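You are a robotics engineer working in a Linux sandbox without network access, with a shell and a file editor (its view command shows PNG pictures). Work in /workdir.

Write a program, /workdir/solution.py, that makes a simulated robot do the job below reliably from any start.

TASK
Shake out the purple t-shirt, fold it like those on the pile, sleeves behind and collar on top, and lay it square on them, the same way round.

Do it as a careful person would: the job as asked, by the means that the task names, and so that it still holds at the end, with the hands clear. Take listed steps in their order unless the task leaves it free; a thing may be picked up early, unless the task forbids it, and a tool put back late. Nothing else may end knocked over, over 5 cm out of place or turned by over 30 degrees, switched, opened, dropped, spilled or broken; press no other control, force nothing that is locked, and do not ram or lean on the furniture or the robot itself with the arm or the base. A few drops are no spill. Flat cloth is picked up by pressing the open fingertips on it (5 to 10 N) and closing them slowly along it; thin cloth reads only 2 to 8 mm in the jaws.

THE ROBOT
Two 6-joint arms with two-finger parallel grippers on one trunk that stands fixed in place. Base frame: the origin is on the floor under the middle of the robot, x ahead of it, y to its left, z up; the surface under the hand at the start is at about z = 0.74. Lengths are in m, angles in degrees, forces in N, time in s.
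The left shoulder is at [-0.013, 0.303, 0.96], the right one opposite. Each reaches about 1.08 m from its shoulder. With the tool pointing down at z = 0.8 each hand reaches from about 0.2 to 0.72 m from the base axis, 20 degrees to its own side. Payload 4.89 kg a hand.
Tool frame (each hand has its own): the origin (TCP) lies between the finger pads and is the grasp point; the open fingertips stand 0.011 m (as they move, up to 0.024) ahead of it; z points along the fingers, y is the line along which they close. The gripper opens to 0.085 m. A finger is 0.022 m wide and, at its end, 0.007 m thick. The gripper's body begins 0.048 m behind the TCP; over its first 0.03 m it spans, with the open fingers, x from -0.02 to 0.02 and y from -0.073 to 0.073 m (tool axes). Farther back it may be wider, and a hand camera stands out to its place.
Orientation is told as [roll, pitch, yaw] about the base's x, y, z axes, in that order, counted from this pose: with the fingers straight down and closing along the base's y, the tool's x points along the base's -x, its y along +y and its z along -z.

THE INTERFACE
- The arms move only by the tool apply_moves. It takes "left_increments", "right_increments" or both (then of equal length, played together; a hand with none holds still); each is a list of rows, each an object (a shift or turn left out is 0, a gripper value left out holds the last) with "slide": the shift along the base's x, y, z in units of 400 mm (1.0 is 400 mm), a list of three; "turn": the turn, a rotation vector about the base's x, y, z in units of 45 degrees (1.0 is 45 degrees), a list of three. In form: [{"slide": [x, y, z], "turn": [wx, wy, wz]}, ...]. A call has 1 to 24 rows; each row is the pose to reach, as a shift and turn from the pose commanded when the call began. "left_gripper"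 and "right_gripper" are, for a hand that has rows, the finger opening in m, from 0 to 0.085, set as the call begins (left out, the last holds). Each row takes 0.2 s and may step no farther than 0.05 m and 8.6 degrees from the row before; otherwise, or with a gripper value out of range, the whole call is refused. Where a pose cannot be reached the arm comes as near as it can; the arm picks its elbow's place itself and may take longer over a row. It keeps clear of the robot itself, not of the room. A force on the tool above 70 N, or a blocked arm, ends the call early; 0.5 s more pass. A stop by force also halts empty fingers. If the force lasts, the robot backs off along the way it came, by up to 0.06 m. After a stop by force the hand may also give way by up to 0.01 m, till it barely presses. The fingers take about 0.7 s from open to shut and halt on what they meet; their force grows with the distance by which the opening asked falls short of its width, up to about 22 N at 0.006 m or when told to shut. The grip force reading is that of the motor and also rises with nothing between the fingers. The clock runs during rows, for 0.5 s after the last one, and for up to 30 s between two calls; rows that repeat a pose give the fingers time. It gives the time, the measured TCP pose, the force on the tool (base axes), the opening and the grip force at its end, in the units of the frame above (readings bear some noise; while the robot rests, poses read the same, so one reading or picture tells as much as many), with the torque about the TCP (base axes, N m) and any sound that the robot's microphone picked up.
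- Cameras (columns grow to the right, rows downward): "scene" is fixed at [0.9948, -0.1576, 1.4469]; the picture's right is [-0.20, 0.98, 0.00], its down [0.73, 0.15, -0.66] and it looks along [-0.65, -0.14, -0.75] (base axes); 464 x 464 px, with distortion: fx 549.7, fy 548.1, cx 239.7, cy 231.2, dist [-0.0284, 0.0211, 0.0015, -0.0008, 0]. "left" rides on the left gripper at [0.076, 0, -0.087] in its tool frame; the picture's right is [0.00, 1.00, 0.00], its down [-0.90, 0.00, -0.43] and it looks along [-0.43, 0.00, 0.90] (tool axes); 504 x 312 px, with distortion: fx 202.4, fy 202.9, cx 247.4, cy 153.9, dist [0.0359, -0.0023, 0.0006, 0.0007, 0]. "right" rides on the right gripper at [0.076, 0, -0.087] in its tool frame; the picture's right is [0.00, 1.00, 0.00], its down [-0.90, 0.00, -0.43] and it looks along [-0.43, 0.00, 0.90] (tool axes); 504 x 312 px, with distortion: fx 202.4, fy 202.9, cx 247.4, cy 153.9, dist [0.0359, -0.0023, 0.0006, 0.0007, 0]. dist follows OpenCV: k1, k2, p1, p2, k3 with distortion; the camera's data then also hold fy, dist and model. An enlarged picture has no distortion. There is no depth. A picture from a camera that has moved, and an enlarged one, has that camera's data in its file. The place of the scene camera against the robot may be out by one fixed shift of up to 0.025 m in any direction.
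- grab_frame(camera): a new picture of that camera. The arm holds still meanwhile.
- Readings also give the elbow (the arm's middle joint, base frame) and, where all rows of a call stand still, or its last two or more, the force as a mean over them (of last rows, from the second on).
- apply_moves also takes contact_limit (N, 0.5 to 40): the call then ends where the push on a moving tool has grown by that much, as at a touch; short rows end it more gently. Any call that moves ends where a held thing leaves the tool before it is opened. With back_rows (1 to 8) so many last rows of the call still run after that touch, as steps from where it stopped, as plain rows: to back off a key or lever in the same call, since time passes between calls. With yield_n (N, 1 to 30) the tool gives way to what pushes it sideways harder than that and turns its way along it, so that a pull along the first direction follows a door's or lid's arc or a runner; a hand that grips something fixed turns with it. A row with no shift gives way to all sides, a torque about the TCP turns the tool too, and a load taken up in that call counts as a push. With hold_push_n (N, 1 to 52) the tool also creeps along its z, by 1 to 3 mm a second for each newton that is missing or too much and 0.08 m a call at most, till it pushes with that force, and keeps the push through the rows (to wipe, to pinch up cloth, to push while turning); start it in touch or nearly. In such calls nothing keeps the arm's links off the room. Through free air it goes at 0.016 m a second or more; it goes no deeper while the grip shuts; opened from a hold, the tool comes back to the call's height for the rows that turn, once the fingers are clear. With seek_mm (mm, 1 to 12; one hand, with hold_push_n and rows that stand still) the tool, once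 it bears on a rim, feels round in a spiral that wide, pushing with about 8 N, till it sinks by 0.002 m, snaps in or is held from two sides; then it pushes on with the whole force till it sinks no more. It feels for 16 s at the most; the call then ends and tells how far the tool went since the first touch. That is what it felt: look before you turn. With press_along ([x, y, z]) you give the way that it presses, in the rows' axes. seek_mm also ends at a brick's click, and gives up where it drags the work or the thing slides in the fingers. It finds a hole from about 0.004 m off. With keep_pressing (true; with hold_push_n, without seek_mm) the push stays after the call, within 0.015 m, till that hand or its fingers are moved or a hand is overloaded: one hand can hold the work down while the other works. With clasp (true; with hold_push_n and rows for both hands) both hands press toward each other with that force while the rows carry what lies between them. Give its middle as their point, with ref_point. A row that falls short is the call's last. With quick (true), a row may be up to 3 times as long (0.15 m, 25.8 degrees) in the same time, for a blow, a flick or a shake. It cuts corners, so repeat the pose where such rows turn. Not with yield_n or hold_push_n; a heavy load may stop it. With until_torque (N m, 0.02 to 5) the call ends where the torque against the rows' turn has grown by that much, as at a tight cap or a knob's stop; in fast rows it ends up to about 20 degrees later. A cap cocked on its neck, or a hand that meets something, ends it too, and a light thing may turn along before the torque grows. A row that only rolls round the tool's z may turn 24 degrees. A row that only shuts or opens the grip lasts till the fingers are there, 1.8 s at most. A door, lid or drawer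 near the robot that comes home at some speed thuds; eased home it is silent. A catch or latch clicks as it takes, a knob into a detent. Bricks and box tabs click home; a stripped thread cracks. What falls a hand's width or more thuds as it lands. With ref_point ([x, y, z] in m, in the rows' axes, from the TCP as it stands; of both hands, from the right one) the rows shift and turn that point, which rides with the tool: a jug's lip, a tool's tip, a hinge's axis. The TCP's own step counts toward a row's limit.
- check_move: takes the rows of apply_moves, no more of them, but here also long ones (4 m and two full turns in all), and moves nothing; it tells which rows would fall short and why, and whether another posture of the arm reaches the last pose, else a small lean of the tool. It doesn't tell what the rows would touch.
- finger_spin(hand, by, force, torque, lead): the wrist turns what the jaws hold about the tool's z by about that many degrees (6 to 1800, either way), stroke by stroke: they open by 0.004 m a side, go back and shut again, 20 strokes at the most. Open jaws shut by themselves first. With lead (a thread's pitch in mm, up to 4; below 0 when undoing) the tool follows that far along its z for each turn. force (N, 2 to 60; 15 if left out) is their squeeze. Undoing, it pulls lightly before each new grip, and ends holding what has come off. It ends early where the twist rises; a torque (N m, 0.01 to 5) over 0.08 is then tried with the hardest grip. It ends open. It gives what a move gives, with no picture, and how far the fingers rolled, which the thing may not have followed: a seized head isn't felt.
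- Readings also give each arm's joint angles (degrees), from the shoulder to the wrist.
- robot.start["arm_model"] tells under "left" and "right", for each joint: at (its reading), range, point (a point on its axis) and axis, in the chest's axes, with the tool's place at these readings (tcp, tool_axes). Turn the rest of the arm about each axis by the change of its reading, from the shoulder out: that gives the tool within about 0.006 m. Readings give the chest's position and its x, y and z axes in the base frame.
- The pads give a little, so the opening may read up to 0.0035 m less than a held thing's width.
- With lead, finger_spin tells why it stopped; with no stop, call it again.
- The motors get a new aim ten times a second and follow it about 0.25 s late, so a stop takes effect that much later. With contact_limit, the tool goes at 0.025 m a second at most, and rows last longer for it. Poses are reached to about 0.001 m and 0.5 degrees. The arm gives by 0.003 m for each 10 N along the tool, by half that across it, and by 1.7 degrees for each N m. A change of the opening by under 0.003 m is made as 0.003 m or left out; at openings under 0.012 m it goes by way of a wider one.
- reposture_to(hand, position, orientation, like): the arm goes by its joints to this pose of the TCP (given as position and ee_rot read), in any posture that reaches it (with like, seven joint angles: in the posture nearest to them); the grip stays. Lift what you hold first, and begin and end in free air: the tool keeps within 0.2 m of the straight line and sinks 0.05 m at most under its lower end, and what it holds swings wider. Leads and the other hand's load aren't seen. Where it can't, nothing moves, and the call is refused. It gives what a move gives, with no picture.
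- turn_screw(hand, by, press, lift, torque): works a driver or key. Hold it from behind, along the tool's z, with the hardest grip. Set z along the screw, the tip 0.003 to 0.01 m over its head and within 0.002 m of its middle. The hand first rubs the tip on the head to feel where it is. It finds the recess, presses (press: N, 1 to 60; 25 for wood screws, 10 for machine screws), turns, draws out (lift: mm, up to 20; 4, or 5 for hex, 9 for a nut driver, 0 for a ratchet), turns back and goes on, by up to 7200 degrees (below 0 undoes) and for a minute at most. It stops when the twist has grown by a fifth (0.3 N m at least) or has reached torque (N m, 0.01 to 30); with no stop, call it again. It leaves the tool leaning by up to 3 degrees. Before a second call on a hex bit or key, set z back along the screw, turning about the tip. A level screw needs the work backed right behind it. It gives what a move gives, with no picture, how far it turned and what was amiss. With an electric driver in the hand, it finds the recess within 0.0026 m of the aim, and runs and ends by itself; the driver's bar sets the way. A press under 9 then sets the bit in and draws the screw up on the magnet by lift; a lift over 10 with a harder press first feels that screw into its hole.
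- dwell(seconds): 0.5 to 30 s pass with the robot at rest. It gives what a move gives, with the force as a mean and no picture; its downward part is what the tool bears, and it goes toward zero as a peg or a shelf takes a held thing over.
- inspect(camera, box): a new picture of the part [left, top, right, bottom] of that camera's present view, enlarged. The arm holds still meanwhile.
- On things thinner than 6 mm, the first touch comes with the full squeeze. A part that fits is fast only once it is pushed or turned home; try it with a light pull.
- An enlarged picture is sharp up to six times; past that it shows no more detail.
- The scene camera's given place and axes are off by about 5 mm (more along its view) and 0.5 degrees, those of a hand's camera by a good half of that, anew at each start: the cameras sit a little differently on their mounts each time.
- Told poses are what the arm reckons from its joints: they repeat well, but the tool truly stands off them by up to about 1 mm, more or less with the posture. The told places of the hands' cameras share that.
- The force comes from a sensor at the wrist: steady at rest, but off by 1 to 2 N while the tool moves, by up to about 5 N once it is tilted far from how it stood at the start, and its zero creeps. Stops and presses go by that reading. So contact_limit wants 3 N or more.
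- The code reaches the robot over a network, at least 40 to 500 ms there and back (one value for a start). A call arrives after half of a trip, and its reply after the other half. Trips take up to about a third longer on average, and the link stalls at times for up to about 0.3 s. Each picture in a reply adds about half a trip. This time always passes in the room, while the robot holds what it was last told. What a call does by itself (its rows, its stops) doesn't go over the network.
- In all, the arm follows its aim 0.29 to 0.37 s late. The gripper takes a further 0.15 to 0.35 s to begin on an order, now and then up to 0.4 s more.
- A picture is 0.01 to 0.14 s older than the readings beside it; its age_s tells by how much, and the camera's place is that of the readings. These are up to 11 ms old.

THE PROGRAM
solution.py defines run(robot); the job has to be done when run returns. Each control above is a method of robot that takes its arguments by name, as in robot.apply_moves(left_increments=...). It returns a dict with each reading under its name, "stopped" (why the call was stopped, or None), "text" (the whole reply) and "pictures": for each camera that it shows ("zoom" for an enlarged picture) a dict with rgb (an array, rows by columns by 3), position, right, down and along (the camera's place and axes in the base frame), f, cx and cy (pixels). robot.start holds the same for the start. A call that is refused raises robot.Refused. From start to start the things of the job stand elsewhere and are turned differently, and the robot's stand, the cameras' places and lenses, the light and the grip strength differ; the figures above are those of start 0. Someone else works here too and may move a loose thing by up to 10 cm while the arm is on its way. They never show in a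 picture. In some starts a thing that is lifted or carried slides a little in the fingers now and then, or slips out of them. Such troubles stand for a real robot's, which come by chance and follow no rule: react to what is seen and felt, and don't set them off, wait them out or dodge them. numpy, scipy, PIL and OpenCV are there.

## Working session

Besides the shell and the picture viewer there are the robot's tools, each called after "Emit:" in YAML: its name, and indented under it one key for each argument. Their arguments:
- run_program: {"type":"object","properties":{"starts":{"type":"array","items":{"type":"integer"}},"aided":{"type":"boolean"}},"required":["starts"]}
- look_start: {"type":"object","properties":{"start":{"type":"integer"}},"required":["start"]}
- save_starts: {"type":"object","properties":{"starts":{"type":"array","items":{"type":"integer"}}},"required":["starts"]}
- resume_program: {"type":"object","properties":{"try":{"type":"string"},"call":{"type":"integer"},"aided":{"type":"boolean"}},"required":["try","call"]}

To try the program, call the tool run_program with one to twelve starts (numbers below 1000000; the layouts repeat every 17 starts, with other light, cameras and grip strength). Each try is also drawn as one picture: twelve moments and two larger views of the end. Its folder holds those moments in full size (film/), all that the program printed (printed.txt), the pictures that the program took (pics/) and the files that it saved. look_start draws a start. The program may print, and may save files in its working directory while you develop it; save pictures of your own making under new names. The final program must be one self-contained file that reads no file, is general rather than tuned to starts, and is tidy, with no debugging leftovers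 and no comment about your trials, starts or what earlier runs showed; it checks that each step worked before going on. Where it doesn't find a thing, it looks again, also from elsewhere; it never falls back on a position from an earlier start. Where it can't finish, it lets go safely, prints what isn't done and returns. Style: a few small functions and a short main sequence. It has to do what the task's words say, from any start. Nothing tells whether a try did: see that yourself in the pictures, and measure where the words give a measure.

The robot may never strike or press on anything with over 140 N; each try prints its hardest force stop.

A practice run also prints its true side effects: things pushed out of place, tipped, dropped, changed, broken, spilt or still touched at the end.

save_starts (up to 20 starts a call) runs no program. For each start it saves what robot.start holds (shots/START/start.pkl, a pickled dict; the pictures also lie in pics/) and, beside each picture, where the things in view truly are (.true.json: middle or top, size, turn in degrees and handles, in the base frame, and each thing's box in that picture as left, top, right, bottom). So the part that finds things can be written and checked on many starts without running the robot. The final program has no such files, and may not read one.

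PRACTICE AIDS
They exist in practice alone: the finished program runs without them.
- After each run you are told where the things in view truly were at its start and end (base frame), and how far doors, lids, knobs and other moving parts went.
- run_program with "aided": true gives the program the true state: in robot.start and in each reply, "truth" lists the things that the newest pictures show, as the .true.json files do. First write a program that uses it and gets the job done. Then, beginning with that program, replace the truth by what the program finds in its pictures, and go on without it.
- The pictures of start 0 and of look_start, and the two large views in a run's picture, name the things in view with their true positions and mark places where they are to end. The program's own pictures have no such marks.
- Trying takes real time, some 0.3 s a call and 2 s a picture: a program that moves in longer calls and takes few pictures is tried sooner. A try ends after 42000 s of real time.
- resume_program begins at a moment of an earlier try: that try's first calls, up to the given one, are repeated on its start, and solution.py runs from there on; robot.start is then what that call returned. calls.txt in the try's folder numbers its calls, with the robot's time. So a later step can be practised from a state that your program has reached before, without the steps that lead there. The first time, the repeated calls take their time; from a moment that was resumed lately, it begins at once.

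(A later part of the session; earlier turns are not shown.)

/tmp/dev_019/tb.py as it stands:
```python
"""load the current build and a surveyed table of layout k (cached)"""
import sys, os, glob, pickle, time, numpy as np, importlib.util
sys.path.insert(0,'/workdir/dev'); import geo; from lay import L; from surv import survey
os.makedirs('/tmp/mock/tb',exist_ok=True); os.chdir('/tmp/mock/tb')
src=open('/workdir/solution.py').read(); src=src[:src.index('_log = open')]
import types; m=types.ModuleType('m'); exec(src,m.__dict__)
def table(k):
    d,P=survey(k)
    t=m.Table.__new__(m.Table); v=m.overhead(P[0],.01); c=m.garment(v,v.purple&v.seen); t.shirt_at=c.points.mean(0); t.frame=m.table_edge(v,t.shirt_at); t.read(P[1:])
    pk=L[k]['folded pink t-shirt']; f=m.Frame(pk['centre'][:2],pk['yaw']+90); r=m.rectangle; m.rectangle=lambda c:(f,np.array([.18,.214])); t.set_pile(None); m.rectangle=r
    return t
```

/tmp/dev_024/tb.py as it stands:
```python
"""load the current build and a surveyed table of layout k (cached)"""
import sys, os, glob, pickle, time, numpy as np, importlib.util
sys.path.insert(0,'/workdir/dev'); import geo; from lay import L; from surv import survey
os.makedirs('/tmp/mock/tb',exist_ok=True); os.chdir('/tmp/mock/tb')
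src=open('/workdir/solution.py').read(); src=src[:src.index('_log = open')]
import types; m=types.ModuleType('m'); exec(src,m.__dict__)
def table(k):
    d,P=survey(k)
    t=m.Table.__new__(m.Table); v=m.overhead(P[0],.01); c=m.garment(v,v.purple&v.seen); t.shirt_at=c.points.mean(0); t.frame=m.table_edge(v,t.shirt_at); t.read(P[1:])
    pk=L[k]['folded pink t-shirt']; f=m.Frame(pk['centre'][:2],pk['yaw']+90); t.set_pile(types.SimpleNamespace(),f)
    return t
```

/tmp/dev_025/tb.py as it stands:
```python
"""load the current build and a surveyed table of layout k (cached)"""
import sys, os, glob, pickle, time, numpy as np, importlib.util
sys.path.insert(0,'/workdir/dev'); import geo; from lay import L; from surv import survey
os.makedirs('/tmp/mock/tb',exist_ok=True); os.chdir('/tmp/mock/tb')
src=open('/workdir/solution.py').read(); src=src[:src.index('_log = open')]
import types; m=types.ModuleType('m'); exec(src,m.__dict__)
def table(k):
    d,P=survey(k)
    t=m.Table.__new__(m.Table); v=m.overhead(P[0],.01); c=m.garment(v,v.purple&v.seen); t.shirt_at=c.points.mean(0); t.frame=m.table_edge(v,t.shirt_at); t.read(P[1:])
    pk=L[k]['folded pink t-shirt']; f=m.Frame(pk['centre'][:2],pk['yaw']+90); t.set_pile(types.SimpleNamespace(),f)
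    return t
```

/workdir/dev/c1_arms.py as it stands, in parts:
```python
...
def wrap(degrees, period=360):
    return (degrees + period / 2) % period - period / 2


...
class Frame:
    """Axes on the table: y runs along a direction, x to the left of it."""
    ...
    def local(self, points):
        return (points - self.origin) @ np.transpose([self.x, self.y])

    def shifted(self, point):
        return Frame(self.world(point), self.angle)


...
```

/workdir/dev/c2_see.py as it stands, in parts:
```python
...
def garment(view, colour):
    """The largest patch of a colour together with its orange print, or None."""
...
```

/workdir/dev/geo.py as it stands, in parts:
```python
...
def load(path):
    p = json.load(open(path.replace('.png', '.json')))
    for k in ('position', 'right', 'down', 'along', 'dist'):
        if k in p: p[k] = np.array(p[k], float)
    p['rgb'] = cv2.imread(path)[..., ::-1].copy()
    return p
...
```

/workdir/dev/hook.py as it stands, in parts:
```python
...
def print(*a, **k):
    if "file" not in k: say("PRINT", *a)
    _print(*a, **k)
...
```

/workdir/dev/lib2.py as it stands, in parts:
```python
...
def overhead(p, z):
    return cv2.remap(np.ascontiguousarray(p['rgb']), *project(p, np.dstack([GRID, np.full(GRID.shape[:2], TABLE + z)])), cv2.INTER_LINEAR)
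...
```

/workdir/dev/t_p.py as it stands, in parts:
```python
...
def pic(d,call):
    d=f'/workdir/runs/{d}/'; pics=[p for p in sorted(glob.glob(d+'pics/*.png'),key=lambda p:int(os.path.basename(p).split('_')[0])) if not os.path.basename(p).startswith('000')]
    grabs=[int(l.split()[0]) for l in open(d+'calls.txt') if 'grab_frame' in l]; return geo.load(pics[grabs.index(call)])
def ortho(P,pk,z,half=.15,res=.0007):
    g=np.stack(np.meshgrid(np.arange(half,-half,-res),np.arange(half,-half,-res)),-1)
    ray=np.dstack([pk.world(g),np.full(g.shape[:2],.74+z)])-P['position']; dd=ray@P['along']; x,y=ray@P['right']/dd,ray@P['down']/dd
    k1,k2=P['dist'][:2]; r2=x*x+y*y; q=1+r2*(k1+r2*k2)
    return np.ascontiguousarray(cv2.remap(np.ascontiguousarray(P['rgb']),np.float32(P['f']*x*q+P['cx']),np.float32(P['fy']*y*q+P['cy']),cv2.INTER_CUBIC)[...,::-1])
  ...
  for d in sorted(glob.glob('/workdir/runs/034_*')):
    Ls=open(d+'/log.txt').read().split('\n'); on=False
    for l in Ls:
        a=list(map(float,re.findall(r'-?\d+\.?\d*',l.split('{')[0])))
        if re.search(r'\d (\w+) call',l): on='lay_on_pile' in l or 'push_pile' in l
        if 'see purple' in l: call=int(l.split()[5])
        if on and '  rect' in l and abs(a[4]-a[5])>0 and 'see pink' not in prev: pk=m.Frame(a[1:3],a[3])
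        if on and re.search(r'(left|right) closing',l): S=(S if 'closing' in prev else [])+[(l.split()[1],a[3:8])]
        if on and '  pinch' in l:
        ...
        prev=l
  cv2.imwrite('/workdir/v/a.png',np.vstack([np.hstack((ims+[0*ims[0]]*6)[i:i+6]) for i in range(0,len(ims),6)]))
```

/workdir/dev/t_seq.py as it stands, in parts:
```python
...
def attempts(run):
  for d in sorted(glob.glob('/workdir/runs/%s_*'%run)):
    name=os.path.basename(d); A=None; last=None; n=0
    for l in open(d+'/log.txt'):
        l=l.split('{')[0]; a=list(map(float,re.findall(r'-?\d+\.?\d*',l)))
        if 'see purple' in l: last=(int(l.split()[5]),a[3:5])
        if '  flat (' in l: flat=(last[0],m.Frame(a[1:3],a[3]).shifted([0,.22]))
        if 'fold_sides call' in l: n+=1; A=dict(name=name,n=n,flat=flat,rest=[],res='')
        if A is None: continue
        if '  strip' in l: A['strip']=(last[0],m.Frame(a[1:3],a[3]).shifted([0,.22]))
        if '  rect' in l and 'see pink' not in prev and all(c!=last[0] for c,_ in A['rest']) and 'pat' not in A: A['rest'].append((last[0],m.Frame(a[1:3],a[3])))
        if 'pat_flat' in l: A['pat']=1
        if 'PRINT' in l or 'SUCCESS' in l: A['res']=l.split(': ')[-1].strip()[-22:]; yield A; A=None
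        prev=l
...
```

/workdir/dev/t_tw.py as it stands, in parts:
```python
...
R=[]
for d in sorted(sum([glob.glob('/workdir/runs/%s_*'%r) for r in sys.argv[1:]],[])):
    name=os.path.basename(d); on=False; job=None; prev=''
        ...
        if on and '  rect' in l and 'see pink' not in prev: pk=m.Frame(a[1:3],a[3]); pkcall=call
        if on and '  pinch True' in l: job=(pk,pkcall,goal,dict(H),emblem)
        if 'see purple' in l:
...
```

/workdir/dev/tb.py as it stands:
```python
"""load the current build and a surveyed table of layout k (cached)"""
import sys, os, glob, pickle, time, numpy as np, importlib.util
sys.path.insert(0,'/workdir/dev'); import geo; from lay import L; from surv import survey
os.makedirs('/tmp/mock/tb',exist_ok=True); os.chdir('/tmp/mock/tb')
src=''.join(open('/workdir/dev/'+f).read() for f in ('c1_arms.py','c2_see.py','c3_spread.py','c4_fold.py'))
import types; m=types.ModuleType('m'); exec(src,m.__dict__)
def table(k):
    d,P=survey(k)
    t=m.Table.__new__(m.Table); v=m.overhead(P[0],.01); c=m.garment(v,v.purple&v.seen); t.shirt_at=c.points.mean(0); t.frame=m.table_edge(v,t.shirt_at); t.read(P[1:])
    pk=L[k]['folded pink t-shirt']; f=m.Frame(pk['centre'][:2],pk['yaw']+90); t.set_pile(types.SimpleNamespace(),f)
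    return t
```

```bash
cd /workdir/dev; export OMP_NUM_THREADS=1; cat > t_sf.py <<'EOF'
"""each side fold: the move, and the side's half width along the shirt afterwards"""
from t_p import *
NUM=lambda l: list(map(float,re.findall(r'-?\d+\.?\d*',l)))
YS=(.02,.08,.15,.22,.29,.36)
R=[]
for d in sorted(sum([glob.glob('/workdir/runs/%s_*'%r) for r in sys.argv[1:]],[])):
    name=os.path.basename(d); on=False; prev=''; job=None
    for l in open(d+'/log.txt'):
        l=l.split('{')[0]; a=NUM(l)
        if re.search(r'\d (\w+) call',l): on='fold_sides' in l; seq=0
        if '  flat (' in l or '  frame [' in l: f0=globals().get('f'); f=m.Frame(a[1:3],a[3])
        if 'see purple' in l: call=int(l.split()[5])
        if on and ' flap ' in l: t=l.split(); F=(F if ' flap ' in prev else {}); F[t[3]]=(a[1],a[2],a[3],a[4])
        if on and ' plan [' in l: H=[]
        if on and re.search(r'(left|right) closing',l): H.append((a[2],np.array(a[3:9]),np.array(a[9:15])))
        if on and '  pinch True' in l: job=(dict(F),list(H))
        if on and '  frame [' in l and job:
            F_,H_=job; job=None; side=list(F_.values())[0][0]
            v=m.overhead(pic(name,call),.008); c=m.garment(v,v.purple&v.seen); x,y=(f.local(c.outline)*[side,1]).T
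            w=[1000*x[abs(y-k)<.01].max(initial=0) for k in YS]
            mv=[(f0.local(h[1][:2])*[side,1],f0.local(h[2][:2])*[side,1]) for h in H_]
            mode='both' if len(H_)==2 else 'slv ' if mv[0][0][1]>.2 else 'hem '
            s=[q for q in mv if q[0][1]>.2]; h=[q for q in mv if q[0][1]<=.2]
            print(name[:3],name[9:].rjust(3),mode,'%+d'%side,'sleeve',np.round(1000*np.r_[s[0][0],s[0][1][0]]).astype(int) if s else '-'*13,'hem',np.round(1000*np.r_[h[0][0],h[0][1]]).astype(int) if h else '-'*17,'w',np.round(w).astype(int),'shift',np.round(1000*f0.local(f.origin)*[side,1]).astype(int),round(m.wrap(f.angle-f0.angle)*side))
            R.append([int(name[:3]),['both','slv ','hem '].index(mode),*(1000*np.r_[s[0][0],s[0][1][0]] if s else [0]*3),*(1000*np.r_[h[0][0],h[0][1]] if h else [0]*4),*w])
        prev=l
np.save('/tmp/sf.npy',np.array(R,float))
EOF
timeout 550 python3 t_sf.py 034 035 > /tmp/sf.txt; grep "^035" /tmp/sf.txt; python3 - <<'EOF'
import numpy as np
R=np.load('/tmp/sf.npy')
for k,n in enumerate(('both','sleeve','hem')):
    for run in (34,35): S=R[(R[:,1]==k)&(R[:,0]==run)]; print(n,run,len(S),S[:,9:].mean(0).round(),S[:,9:].std(0).round())
    S=R[R[:,1]==k]
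    if k<2:
        for j in (12,13,14):
            X=np.c_[np.ones(len(S)),S[:,2]-200,S[:,3]-310]; b,res,*_=np.linalg.lstsq(X,S[:,j],rcond=None); print('    y',j,b.round(2),(res[0]/len(S))**.5)
EOF
```

```text
035 300 both -1 sleeve [193 279   6] hem [143  18  35  13] w [63 81 96 97 98 99] shift [-7 -6] 1
035 300 slv  +1 sleeve [168 326  20] hem ----------------- w [101 135 120  89  83  79] shift [-2  2] 2
035 300 hem  +1 sleeve ------------- hem [132  58  45  13] w [76 85 90 91 87 81] shift [-16  -5] 3
035 300 both -1 sleeve [213 308  -5] hem [150  22  29  12] w [ 42  59  80  87  93 101] shift [ 7 -3] -1
035 300 slv  +1 sleeve [216 305 -29] hem ----------------- w [123 116  98  86  86  84] shift [ 1 -1] 0
035 300 hem  +1 sleeve ------------- hem [113  28  45  12] w [81 91 92 91 87 84] shift [-2 -1] 0
035 300 both +1 sleeve [179 341  29] hem [135  20  43  12] w [85 86 89 90 89 90] shift [ 3 -7] 0
035 300 slv  -1 sleeve [183 305   3] hem ----------------- w [136 134  92  79  74  72] shift [-1  2] 1
035 300 hem  -1 sleeve ------------- hem [138  52  40  12] w [76 79 83 81 76 72] shift [-1 -1] 0
035 301 both -1 sleeve [167 300  34] hem [145  28  34  13] w [61 66 71 75 77 90] shift [ 4 -5] 0
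035 301 slv  +1 sleeve [171 345  16] hem ----------------- w [157 152 129 118 100  93] shift [0 2] 1
035 301 hem  +1 sleeve ------------- hem [146  33  31  12] w [ 97 100 102  98  99  93] shift [-5 -4] 1
035 302 both -1 sleeve [190 281  12] hem [141  19  38  12] w [76 80 81 84 89 96] shift [11 -2] -2
035 302 slv  +1 sleeve [169 317  18] hem ----------------- w [123 115 100  86  77  76] shift [1 2] 0
035 302 hem  +1 sleeve ------------- hem [114  41  45  12] w [82 89 88 85 82 78] shift [-6 -4] 1
035 303 both -1 sleeve [192 346  12] hem [144  28  34  12] w [52 71 82 86 89 89] shift [ 1 -4] 1
035 303 slv  +1 sleeve [198 305 -11] hem ----------------- w [151 154 116  93  92  90] shift [-1  2] 0
035 303 hem  +1 sleeve ------------- hem [141  41  36  13] w [ 93  97 102 101  95  91] shift [-10  -2] 2
035 303 both -1 sleeve [198 332   5] hem [134  22  43  12] w [83 85 84 88 91 97] shift [-3 -4] 1
035 303 slv  +1 sleeve [202 315 -16] hem ----------------- w [157 140 114 100  97  92] shift [-1 -1] 0
035 303 hem  +1 sleeve ------------- hem [146  42  32  13] w [89 93 91 97 97 93] shift [-12  -7] 2
035 304 both -1 sleeve [175 315  28] hem [142  10  37  13] w [77 83 89 87 86 88] shift [ 5 -1] 0
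035 304 both +1 sleeve [181 321  22] hem [139  21  39  12] w [76 77 80 80 77 75] shift [-2 -5] 1
035 305 both +1 sleeve [187 299  11] hem [135  21  42  12] w [76 84 85 87 88 89] shift [-1 -6] 0
035 305 slv  -1 sleeve [181 307   7] hem ----------------- w [124 148 103  82  79  74] shift [-1  2] 1
035 305 hem  -1 sleeve ------------- hem [142  60  36  12] w [99 97 94 85 81 75] shift [-9 -4] 2
035 306 both -1 sleeve [194 278  11] hem [141  16  35  12] w [ 58  77  88  91  94 100] shift [ 1 -7] 0
035 306 slv  +1 sleeve [179 334   7] hem ----------------- w [158 152 118  94  95  90] shift [-2  3] 1
035 306 hem  +1 sleeve ------------- hem [153  45  25  12] w [ 95  99 101  98  96  91] shift [-7 -1] 1
035 306 both -1 sleeve [187 289  21] hem [123  13  45  11] w [77 82 86 89 89 93] shift [ 7 -4] -1
035 306 slv  +1 sleeve [166 348  21] hem ----------------- w [156 154 124 108  95  94] shift [3 5] 0
035 306 hem  +1 sleeve ------------- hem [146  40  32  13] w [ 77  83 100 106 103  96] shift [-11  -4] 2
035 306 both -1 sleeve [222 310 -16] hem [140  17  37  12] w [47 61 72 80 87 89] shift [-1 -5] 0
035 306 slv  +1 sleeve [214 315 -28] hem ----------------- w [149 132 106  93  91  89] shift [-1  0] 0
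035 306 hem  +1 sleeve ------------- hem [139  41  39  12] w [94 99 98 98 95 89] shift [-8 -1] 1
035 306 both -1 sleeve [184 257  20] hem [132  13  44  12] w [75 85 87 87 88 91] shift [ 0 -5] 0
035 306 slv  +1 sleeve [191 329  -4] hem ----------------- w [124 111 106  93  92  90] shift [0 2] 0
035 306 hem  +1 sleeve ------------- hem [113  16  45  11] w [84 97 98 96 94 92] shift [ 3 -2] -1
035 307 both -1 sleeve [186 276  22] hem [131  11  46  12] w [80 83 88 87 88 93] shift [ 7 -3] 0
035 307 both +1 sleeve [176 302  25] hem [138  11  40  11] w [77 80 83 84 84 83] shift [ 2 -2] 0
035 307 both -1 sleeve [176 305  28] hem [139  12  38  12] w [83 89 94 97 95 89] shift [ 4 -1] -1
035 307 both +1 sleeve [168 307  33] hem [111  21  45  12] w [73 83 91 90 81 83] shift [-1 -1] 1
035 308 both +1 sleeve [186 319  15] hem [148  17  30  12] w [54 72 78 88 92 97] shift [ 6 -8] -1
035 308 slv  -1 sleeve [235 294 -49] hem ----------------- w [108 101  98  95  94  90] shift [ 0 -1] 0
035 308 hem  -1 sleeve ------------- hem [95  9 44 12] w [75 88 97 97 96 92] shift [ 0 -1] 0
035 309 both -1 sleeve [184 310  23] hem [128  18  46  11] w [59 70 76 82 84 87] shift [ 9 -4] 0
035 309 slv  +1 sleeve [191 291  -3] hem ----------------- w [131 121 104  85  86  83] shift [-2  1] 0
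035 309 hem  +1 sleeve ------------- hem [120  33  46  12] w [92 93 92 91 87 83] shift [-5 -4] 1
035 310 both -1 sleeve [212 296  -6] hem [133  12  43  12] w [69 80 85 86 89 91] shift [ 8 -5] -1
035 310 slv  +1 sleeve [170 343  17] hem ----------------- w [136 156 136 105  87  87] shift [0 5] 1
035 310 hem  +1 sleeve ------------- hem [152  57  27  12] w [77 84 89 91 90 89] shift [-15 -11] 3
035 310 slv  +1 sleeve [208 328 -15] hem ----------------- w [120 112  99  88  87  85] shift [1 1] 0
035 310 hem  +1 sleeve ------------- hem [110  29  45  12] w [89 93 93 91 90 88] shift [-3 -2] 0
035 310 slv  -1 sleeve [217 323 -31] hem ----------------- w [117 111 105  98  93  92] shift [-1  0] 0
035 310 hem  -1 sleeve ------------- hem [107  18  45  12] w [84 94 98 97 95 93] shift [ 6 -3] -1
035 310 both +1 sleeve [184 353  17] hem [131  26  45  11] w [76 83 88 88 88 91] shift [-3 -9] 2
035 310 slv  -1 sleeve [189 313  -1] hem ----------------- w [129 135  94  91  89  91] shift [-1  1] 0
035 310 hem  -1 sleeve ------------- hem [137  54  40  12] w [94 94 98 93 91 92] shift [-10  -6] 2
035 310 hem  +1 sleeve ------------- hem [121  29  45  12] w [116 137 148 156 230 191] shift [-18 -13] 4
035 310 hem  +1 sleeve ------------- hem [107  43  45  12] w [ 90 103 122 138 233 172] shift [-30 -16] 6
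035 311 both +1 sleeve [168 326  33] hem [129  16  45  12] w [64 75 80 81 80 81] shift [ 9 -3] -1
035 311 both -1 sleeve [181 310  22] hem [140  13  39  11] w [80 79 81 82 81 84] shift [6 0] 0
both 34 15 [73. 79. 83. 85. 87. 89.] [ 9. 10. 10.  9.  6.  8.]
both 35 24 [69. 78. 84. 86. 87. 90.] [12.  8.  6.  5.  5.  6.]
    y 12 [ 8.629e+01  5.000e-02 -1.000e-02] 6.58900459817164
    y 13 [ 8.858e+01  1.400e-01 -3.000e-02] 5.318739586302866
    y 14 [ 9.183e+01  1.800e-01 -7.000e-02] 6.265696503389788
sleeve 34 19 [121. 121.  98.  88.  83.  82.] [23. 19. 14.  7.  8.  9.]
sleeve 35 18 [133. 132. 109.  93.  89.  86.] [17. 18. 12.  9.  7.  7.]
    y 12 [8.818e+01 1.000e-02 2.700e-01] 7.286371218045099
    y 13 [8.496e+01 7.000e-02 1.700e-01] 7.508889536947467
    y 14 [8.316e+01 6.000e-02 1.700e-01] 7.920016762251758
hem 34 16 [88. 90. 90. 88. 86. 83.] [9. 6. 6. 5. 6. 7.]
hem 35 20 [ 88.  95.  99.  99. 105.  97.] [10. 11. 14. 17. 43. 29.]
```

```bash
cd /workdir/dev; export OMP_NUM_THREADS=1; cat > t_sv.py <<'EOF'
from t_p import *
NUM=lambda l: list(map(float,re.findall(r'-?\d+\.?\d*',l)))
rows=[]
for key in sys.argv[2:]:
    name=f'{sys.argv[1]}_start{key.split(".")[0]}'; n=0; ims=[]; on=False; H=[]
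    for l in open(f'/workdir/runs/{name}/log.txt'):
        l=l.split('{')[0]; a=NUM(l)
        if 'see purple' in l: call=int(l.split()[5])
        if '  flat (' in l: f=m.Frame(a[1:3],a[3])
        if re.search(r'\d (\w+) call',l): n+='fold_sides' in l; on='fold_sides' in l and n==int(key.split('.')[1]); g=f.shifted([0,.2]) if on else None; (on and ims.append(ortho(pic(name,call),g,.006,.27,.0012)))
        if on and ' plan [' in l: H=[]
        if on and re.search(r'(left|right) closing',l): H.append((np.array(a[3:9]),np.array(a[9:15])))
        if on and '  pinch True' in l:
            for p,q in H: cv2.arrowedLine(ims[-1],*[tuple(map(int,(.27-g.local(r[:2]))/.0012)) for r in (p,q)],(0,255,0),1,tipLength=.05)
            print(key,l.strip()[:150])
        if on and '  release' in l: print(key,l.strip()[:150])
        if on and '  frame [' in l: ims.append(ortho(pic(name,call),g,.008,.27,.0012))
    ims=[np.clip(im*(225/max(60,np.percentile(im,90))),0,255).astype(np.uint8) for im in ims]
    row=np.hstack((ims+[0*ims[0]]*3)[:4]); cv2.putText(row,key,(3,18),0,.6,(0,0,255),2); rows.append(row)
cv2.imwrite('/workdir/v/a.png',np.vstack(rows))
EOF
python3 t_sv.py 035 300.2 303.1 306.3 308.1
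```

```text
300.2 1363.5   pinch True ('left', 0.0028, [0.011, -0.009, 0.005], [-1.2, 2.8, 6.4]) ('right', 0.0028, [0.011, -0.009, 0.003], [-1.3, 2.3, 7.4])
300.2 1367.2   release ('left', 0.0028, [-0.0, -0.0, -0.004]) ('right', 0.0028, [0.0, -0.001, -0.002])
300.2 1390.0   pinch True ('right', 0.004, [-0.01, 0.009, 0.003], [0.9, -1.6, 7.0])
300.2 1393.6   release ('right', 0.0036, [-0.001, 0.001, -0.002])
300.2 1410.6   pinch True ('right', 0.0044, [-0.009, 0.009, 0.005], [1.9, -0.5, 7.0])
300.2 1413.3   release ('right', 0.0044, [-0.001, 0.001, -0.003])
303.1 287.7   pinch True ('left', 0.0031, [0.012, -0.009, 0.004], [-1.5, 1.9, 6.8]) ('right', 0.0041, [0.011, -0.01, 0.006], [-2.3, 1.3, 8.0])
303.1 291.2   release ('left', 0.0031, [-0.0, 0.0, -0.004]) ('right', 0.0036, [0.001, -0.001, -0.002])
303.1 308.9   pinch True ('right', 0.0024, [-0.009, 0.01, 0.005], [1.4, -2.2, 6.4])
303.1 312.5   release ('right', 0.0024, [-0.002, 0.001, -0.004])
303.1 329.4   pinch True ('right', 0.0024, [-0.01, 0.01, 0.005], [1.6, -2.3, 6.4])
303.1 332.1   release ('right', 0.0024, [-0.001, 0.001, -0.004])
306.3 1154.7   pinch True ('left', 0.0043, [0.002, -0.013, 0.008], [-0.6, 1.5, 7.1]) ('right', 0.004, [0.009, -0.012, 0.004], [-0.5, 1.3, 7.5])
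306.3 1158.2   release ('left', 0.004, [0.0, 0.001, -0.003]) ('right', 0.004, [0.0, -0.001, -0.003])
306.3 1177.5   pinch True ('right', 0.0028, [-0.007, 0.012, 0.004], [1.2, -1.8, 6.1])
306.3 1180.9   release ('right', 0.0028, [-0.001, 0.001, -0.004])
306.3 1194.6   pinch True ('right', 0.0025, [-0.008, 0.011, 0.005], [1.5, -1.9, 5.8])
306.3 1197.0   release ('right', 0.0025, [-0.0, 0.001, -0.004])
308.1 559.5   pinch True ('right', 0.0039, [0.011, -0.01, 0.004], [-1.1, 1.2, 6.3]) ('left', 0.0036, [0.011, -0.01, 0.004], [-1.5, 1.4, 6.5])
308.1 562.9   release ('right', 0.0039, [-0.001, -0.001, -0.002]) ('left', 0.0036, [-0.001, 0.0, -0.003])
308.1 582.3   pinch True ('right', 0.0029, [-0.01, 0.011, 0.003], [0.8, -1.3, 6.3])
308.1 585.7   release ('right', 0.0029, [-0.002, 0.0, -0.004])
308.1 599.6   pinch True ('right', 0.0039, [-0.009, 0.01, 0.007], [0.8, -1.1, 7.7])
308.1 602.2   release ('right', 0.0039, [-0.001, 0.001, -0.002])
```

View /workdir/v/a.png

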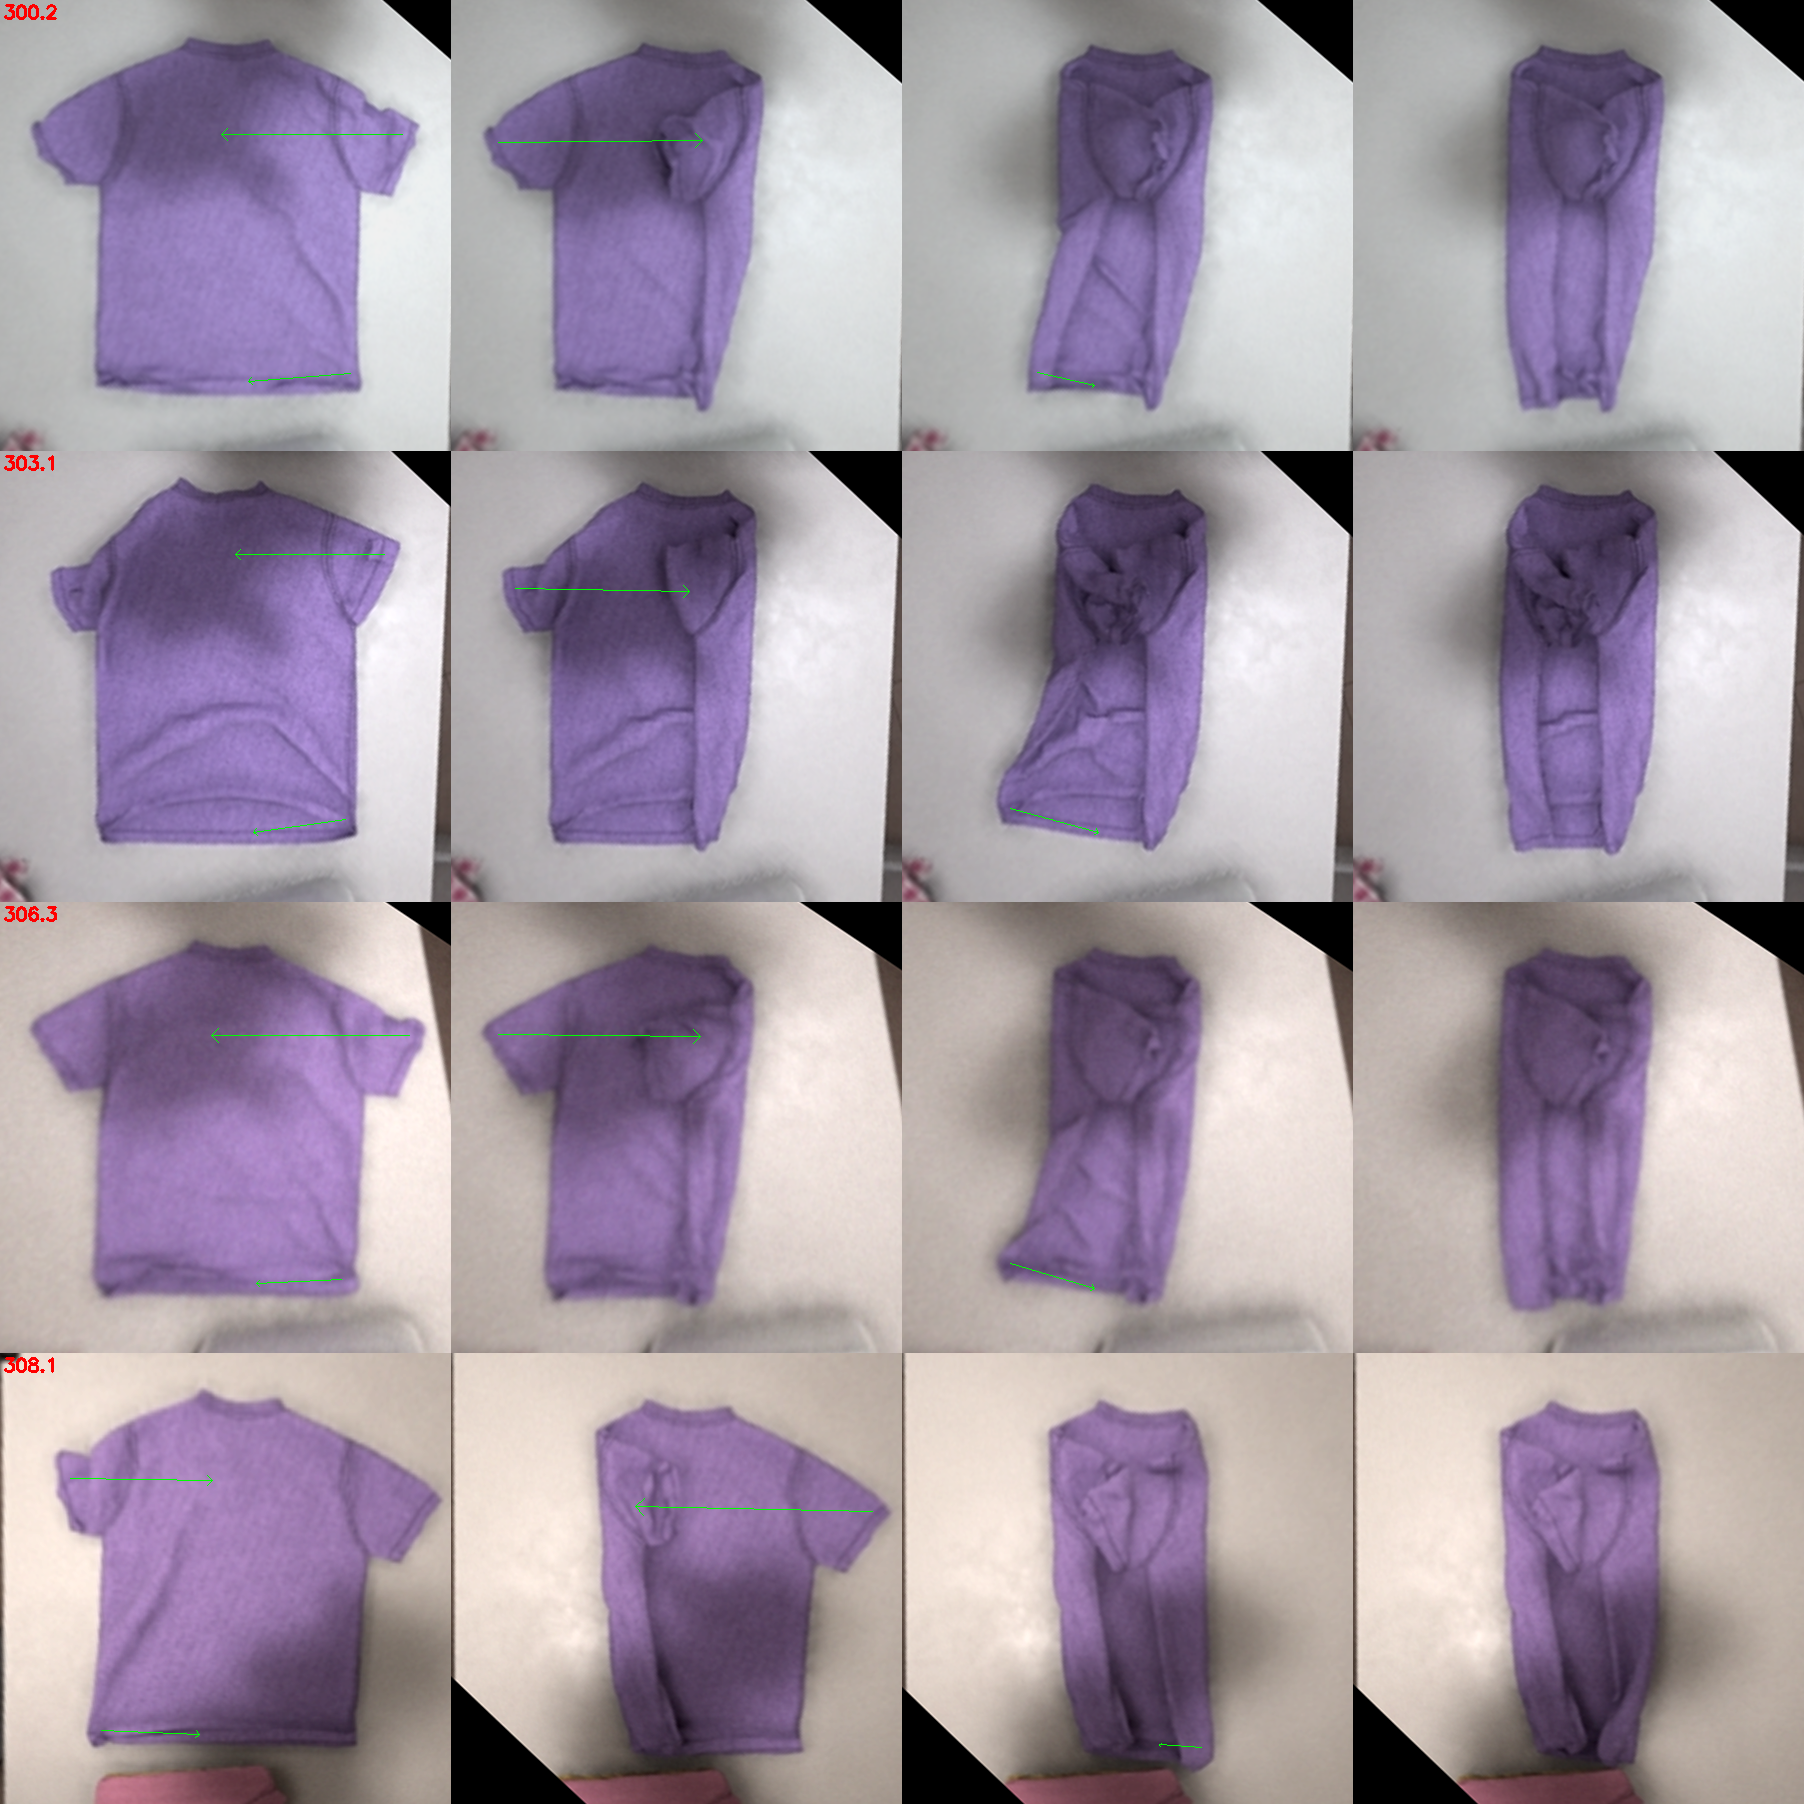

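```bash
cd /workdir; for r in 020 021 022 023 024 025 026 027 028 029 030 031 032 033 034; do f=$(ls -d runs/${r}_* 2>/dev/null | head -1); [ -z "$f" ] && continue; echo "== $r ($(ls -d runs/${r}_* | wc -l)) $(for d in runs/${r}_*; do head -1 $d/log.txt 2>/dev/null; done | sort | uniq -c | tr -s ' ' | tr '\n' ';' | cut -c1-420)"; grep -A9 "^def plan_side_fold" $f/solution.py | grep -E "mirror|top|return frame" | cut -c1-190; done; ls keep
```

```text
== 020 (1)  1 {'order': [['hem', 'sleeve'], ['sleeve'], ['hem'], ['sleeve'], ['hem']], 'reach': 0.03, 'top': 0.075, 'turn_cost': 0.25, 'pinch_wait': 1, 'lay_wait': 5, 'lay_step': 0.045, 'profile': (1.03, 0.64, 0.26, 0.06, 0), 'flip': 'sleeves', 'hem_pinch': {'inward': [1, 0], 'inset': [0.01, 0.014], 'bite': 0.028, 'stroke': -0.02}, 'flip_pinch': {'inward': [0, 1], 'inset': [0.014, 0.01], 'bite': 0.028, 'stroke': 0.03}, 'side_bi
            top = max(0.7 * (x - FOLD_LINE), 0.03 if len(spots) == 2 or not sleeve else V["top"])
            ways.append(arc(point, frame.world(goal), top, V["sleeve_z"][layer] if sleeve else V["hem_z"], V["sleeve_lean" if sleeve else "hem_lean"]))
== 021 (1)  1 {'order': [['hem', 'sleeve'], ['sleeve'], ['hem'], ['sleeve'], ['hem']], 'reach': 0.03, 'top': 0.075, 'turn_cost': 0.25, 'pinch_wait': 1, 'lay_wait': 5, 'lay_step': 0.045, 'profile': (1.03, 0.64, 0.26, 0.06, 0), 'flip': 'sleeves', 'hem_pinch': {'inward': [1, 0], 'inset': [0.01, 0.014], 'bite': 0.028, 'stroke': -0.02}, 'flip_pinch': {'inward': [0, 1], 'inset': [0.014, 0.01], 'bite': 0.028, 'stroke': 0.03}, 'side_bi
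            top = max(0.7 * (x - FOLD_LINE), 0.03 if len(spots) == 2 or not sleeve else V["top"])
            ways.append(arc(point, frame.world(goal), top, V["sleeve_z"][layer] if sleeve else V["hem_z"], V["sleeve_lean" if sleeve else "hem_lean"]))
== 022 (1)  1 {'order': [['hem', 'sleeve'], ['sleeve'], ['hem'], ['sleeve'], ['hem']], 'reach': 0.03, 'top': 0.075, 'turn_cost': 0.25, 'pinch_wait': 1, 'lay_wait': 5, 'lay_step': 0.045, 'profile': (1.03, 0.64, 0.26, 0.06, 0), 'flip': 'sleeves', 'hem_pinch': {'inward': [1, 0], 'inset': [0.01, 0.014], 'bite': 0.028, 'stroke': -0.02}, 'flip_pinch': {'inward': [0, 1], 'inset': [0.014, 0.01], 'bite': 0.028, 'stroke': 0.03}, 'side_bi
            top = max(0.7 * (x - FOLD_LINE), 0.03 if len(spots) == 2 or not sleeve else V["top"])
            ways.append(arc(point, frame.world(goal), top, V["sleeve_z"][layer] if sleeve else V["hem_z"], V["sleeve_lean" if sleeve else "hem_lean"]))
== 023 (1)  1 {'package': 0.25, 'half_top': 0.12, 'half_z': 0.03, 'half_bite': 0.036, 'half_lean': 30, 'half_depth': 0.012, 'half_stroke': 0.025, 'hang': [(0.95, 0.86), (0.62, 0.7), (0.31, 0.42), (0.125, 0.19), (0, 0)], 'stack_lean': 40, 'stack_stroke': 0.02, 'edge': 0.016, 'two': True, 'two_bite': 0.05, 'two_beyond': -0.012, 'one_bite': 0.06, 'one_beyond': 0.005, 'cap': 560};
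        mirror, top = 2 * FOLD_LINE + 0.01 - x, 0.7 * (x - FOLD_LINE)
            return arc(point, frame.world([side * min(mirror, 0.06), 0.012]), max(top, 0.03), 0.014, 10)
        return arc(point, frame.world([side * min(mirror, reach), y]), max(top, least), 0.024 + 0.01 * layer, 30)
== 025 (12)  1 {'package': 0.228, 'half_top': 0.135, 'half_z': 0.03, 'half_bite': 0.036, 'half_lean': 30, 'half_depth': 0.012, 'half_stroke': 0.025, 'hang': [(0.95, 0.86), (0.62, 0.7), (0.31, 0.42), (0.125, 0.19), (0, 0)], 'stack_lean': 40, 'stack_stroke': 0.02, 'edge': 0.016, 'two': False, 'two_bite': 0.05, 'two_beyond': -0.012, 'one_bite': 0.06, 'one_beyond': 0.01, 'tidy': 1.3, 'last_start': 0, 'cap': 520, 'start': 58}; 1 {'pa
        mirror, top = 2 * FOLD_LINE + 0.01 - x, 0.7 * (x - FOLD_LINE)
            return arc(point, frame.world([side * min(mirror, 0.06), 0.012]), max(top, 0.03), 0.014, 10)
        return arc(point, frame.world([side * min(mirror, reach), y]), max(top, least), 0.024 + 0.01 * layer, 30)
== 026 (1)  1 {'package': 0.228, 'half_top': 0.135, 'half_z': 0.03, 'half_bite': 0.036, 'half_lean': 30, 'half_depth': 0.012, 'half_stroke': 0.025, 'over': 0.26, 'lay': [(0.25, 0.165, 10), (0.19, 0.13, 20), (0.11, 0.1, 30), (0.05, 0.08, 20), (0, 0.067, 0)], 'stack_stroke': 0.02, 'edge': 0.016, 'two': True, 'two_bite': 0.05, 'two_beyond': -0.012, 'one_bite': 0.06, 'one_beyond': 0.01, 'tidy': 1.3, 'last_start': 0, 'cap': 520};
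        mirror, top = 2 * FOLD_LINE + 0.01 - x, 0.7 * (x - FOLD_LINE)
            return arc(point, frame.world([side * min(mirror, 0.06), 0.012]), max(top, 0.03), 0.014, 10)
        return arc(point, frame.world([side * min(mirror, reach), y]), max(top, least), 0.024 + 0.01 * layer, 30)
== 027 (12)  12 {'cap': 620};
        mirror, top = 2 * FOLD_LINE - x, 0.7 * (x - FOLD_LINE)
            return frame.world([side * min(mirror + 0.01, 0.06), 0.012]), max(top, 0.03), 0.014, 10
        return frame.world([side * min(mirror + slack, reach), y]), max(top, least), 0.024 + 0.01 * layer, 30
== 028 (5)  5 {'cap': 620};
        mirror, top = 2 * FOLD_LINE - x, 0.7 * (x - FOLD_LINE)
            return frame.world([side * min(mirror + 0.01, 0.06), 0.012]), max(top, 0.03), 0.014, 10
        return frame.world([side * min(mirror + slack, reach), y]), max(top, least), 0.024 + 0.01 * layer, 30
== 029 (12)  1 {'cap': 600, 'STACK_STROKE': -0.06, 'start': 108}; 1 {'cap': 600, 'STACK_STROKE': -0.06, 'start': 48}; 1 {'cap': 600, 'STACK_STROKE': -0.06, 'start': 51}; 1 {'cap': 600, 'STACK_STROKE': -0.06, 'start': 54}; 1 {'cap': 600, 'STACK_STROKE': -0.06, 'start': 59}; 1 {'cap': 600, 'STACK_STROKE': -0.06, 'start': 62}; 1 {'cap': 600, 'STACK_STROKE': 0.04, 'start': 50}; 1 {'cap': 600, 'STACK_STROKE': 0.04, 'start': 53}; 1 {'
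        mirror, top = 2 * FOLD_LINE - x, 0.7 * (x - FOLD_LINE)
            return frame.world([side * min(mirror + 0.01, 0.06), 0.012 + aside]), max(top, 0.03), 0.014, 10
        return frame.world([side * min(mirror + slack, reach), y]), max(top, least), 0.024 + 0.01 * layer, 30
== 030 (1)  1 {'cap': 620};
        mirror, top = 2 * FOLD_LINE - x, 0.7 * (x - FOLD_LINE)
            return frame.world([side * min(mirror + 0.01, 0.06), 0.012 + aside]), max(top, 0.03), 0.014, 10
        return frame.world([side * min(mirror + slack, reach), y]), max(top, least), 0.024 + 0.01 * layer, 30
== 031 (1)  1 {'cap': 620};
        mirror, top = 2 * FOLD_LINE - x, 0.7 * (x - FOLD_LINE)
            return frame.world([side * min(mirror + 0.01, 0.06), 0.012 + aside]), max(top, 0.03), 0.014, 10
        return frame.world([side * min(mirror + slack, reach), y]), max(top, least), 0.024 + 0.01 * layer, 30
== 032 (1)  1 {'cap': 620};
        mirror, top = 2 * FOLD_LINE - x, 0.7 * (x - FOLD_LINE)
            return frame.world([side * min(mirror + 0.01, 0.06), 0.012 + aside]), max(top, 0.03), 0.014, 10
        return frame.world([side * min(mirror + slack, reach), y]), max(top, least), 0.024 + 0.01 * layer, 30
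== 033 (12)  12 {'cap': 690};
        mirror, top = 2 * FOLD_LINE - x, 0.7 * (x - FOLD_LINE)
            return frame.world([side * min(mirror + 0.01, 0.06), 0.012 + aside]), max(top, 0.03), 0.014, 10
        return frame.world([side * min(mirror + slack, reach), y]), max(top, least), 0.024 + 0.01 * layer, 30
== 034 (12)  1 {'cap': 720, 'FOLD_LINE': 0.083, 'HEM_PULL': 0.012, 'pat': 1, 'start': 35}; 1 {'cap': 720, 'FOLD_LINE': 0.083, 'HEM_PULL': 0.012, 'pat': 1, 'start': 38}; 1 {'cap': 720, 'FOLD_LINE': 0.083, 'HEM_PULL': 0.012, 'pat': 1, 'start': 50}; 1 {'cap': 720, 'FOLD_LINE': 0.083, 'HEM_PULL': 0.012, 'pat': 2, 'start': 36}; 1 {'cap': 720, 'FOLD_LINE': 0.083, 'HEM_PULL': 0.012, 'pat': 2, 'start': 44}; 1 {'cap': 720, 'FOLD_LINE': 0
        mirror, top = 2 * FOLD_LINE - x, 0.7 * (x - FOLD_LINE)
            return frame.world([side * min(mirror - HEM_PULL, 0.045), 0.012 + aside]), max(top, 0.03), 0.014, 10
        return frame.world([side * min(mirror + slack, reach), y]), max(top, least), 0.024 + 0.01 * layer, 30
__pycache__
case0.txt
case16.txt
case3.txt
case6.txt
dev_025
dev_029
dev_033
dev_034
dev_035
final_035.py
surv
```

```bash
cd /workdir; ls; ls keep dev; wc -l dev/c*.py solution.py; cmp solution.py keep/final_035.py && echo same
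```

```text
__pycache__
dev
keep
pics
runs
shots
solution.py
start0
v
dev:
b.py
c1_arms.py
c2_see.py
c3_spread.py
c4_fold.py
col.py
e1.py
e2.py
e3.py
e4.py
e5.py
e6.py
e7.py
fitc.py
fitc2.py
fitc3.py
fitc4.py
geo.py
heaps.py
hook.py
lay.py
lib0.py
lib1.py
lib2.py
line.sh
mk.py
mk5.py
mkx.py
mock0.py
mock1.py
mock2.py
mocks.sh
ov.py
ov2.py
seq.py
surv.py
t_corn.py
t_f.py
t_f2.py
t_face.py
t_flat.py
t_h2.py
t_h3.py
t_h4.py
t_half.py
t_hang.py
t_hem.py
t_map.py
t_own.py
t_p.py
t_pl.py
t_place.py
t_reach.py
t_rel.py
t_seq.py
t_sf.py
t_side.py
t_stage.py
t_survey.py
t_sv.py
t_tub.py
t_tw.py
t_wall.py
t_why.py
t_why2.py
t_why3.py
t_why4.py
tb.py
tile.py
tops.py
vs.py
ws.py
wx.py
x1.py
x2.py
x3.py
x4.py
x5.py
x6.py
xp.py
xx.py

keep:
__pycache__
case0.txt
case16.txt
case3.txt
case6.txt
dev_025
dev_029
dev_033
dev_034
dev_035
final_035.py
surv
   411 dev/c1_arms.py
   197 dev/c2_see.py
   264 dev/c3_spread.py
   354 dev/c4_fold.py
    11 dev/col.py
  1226 solution.py
  2463 total
same
```

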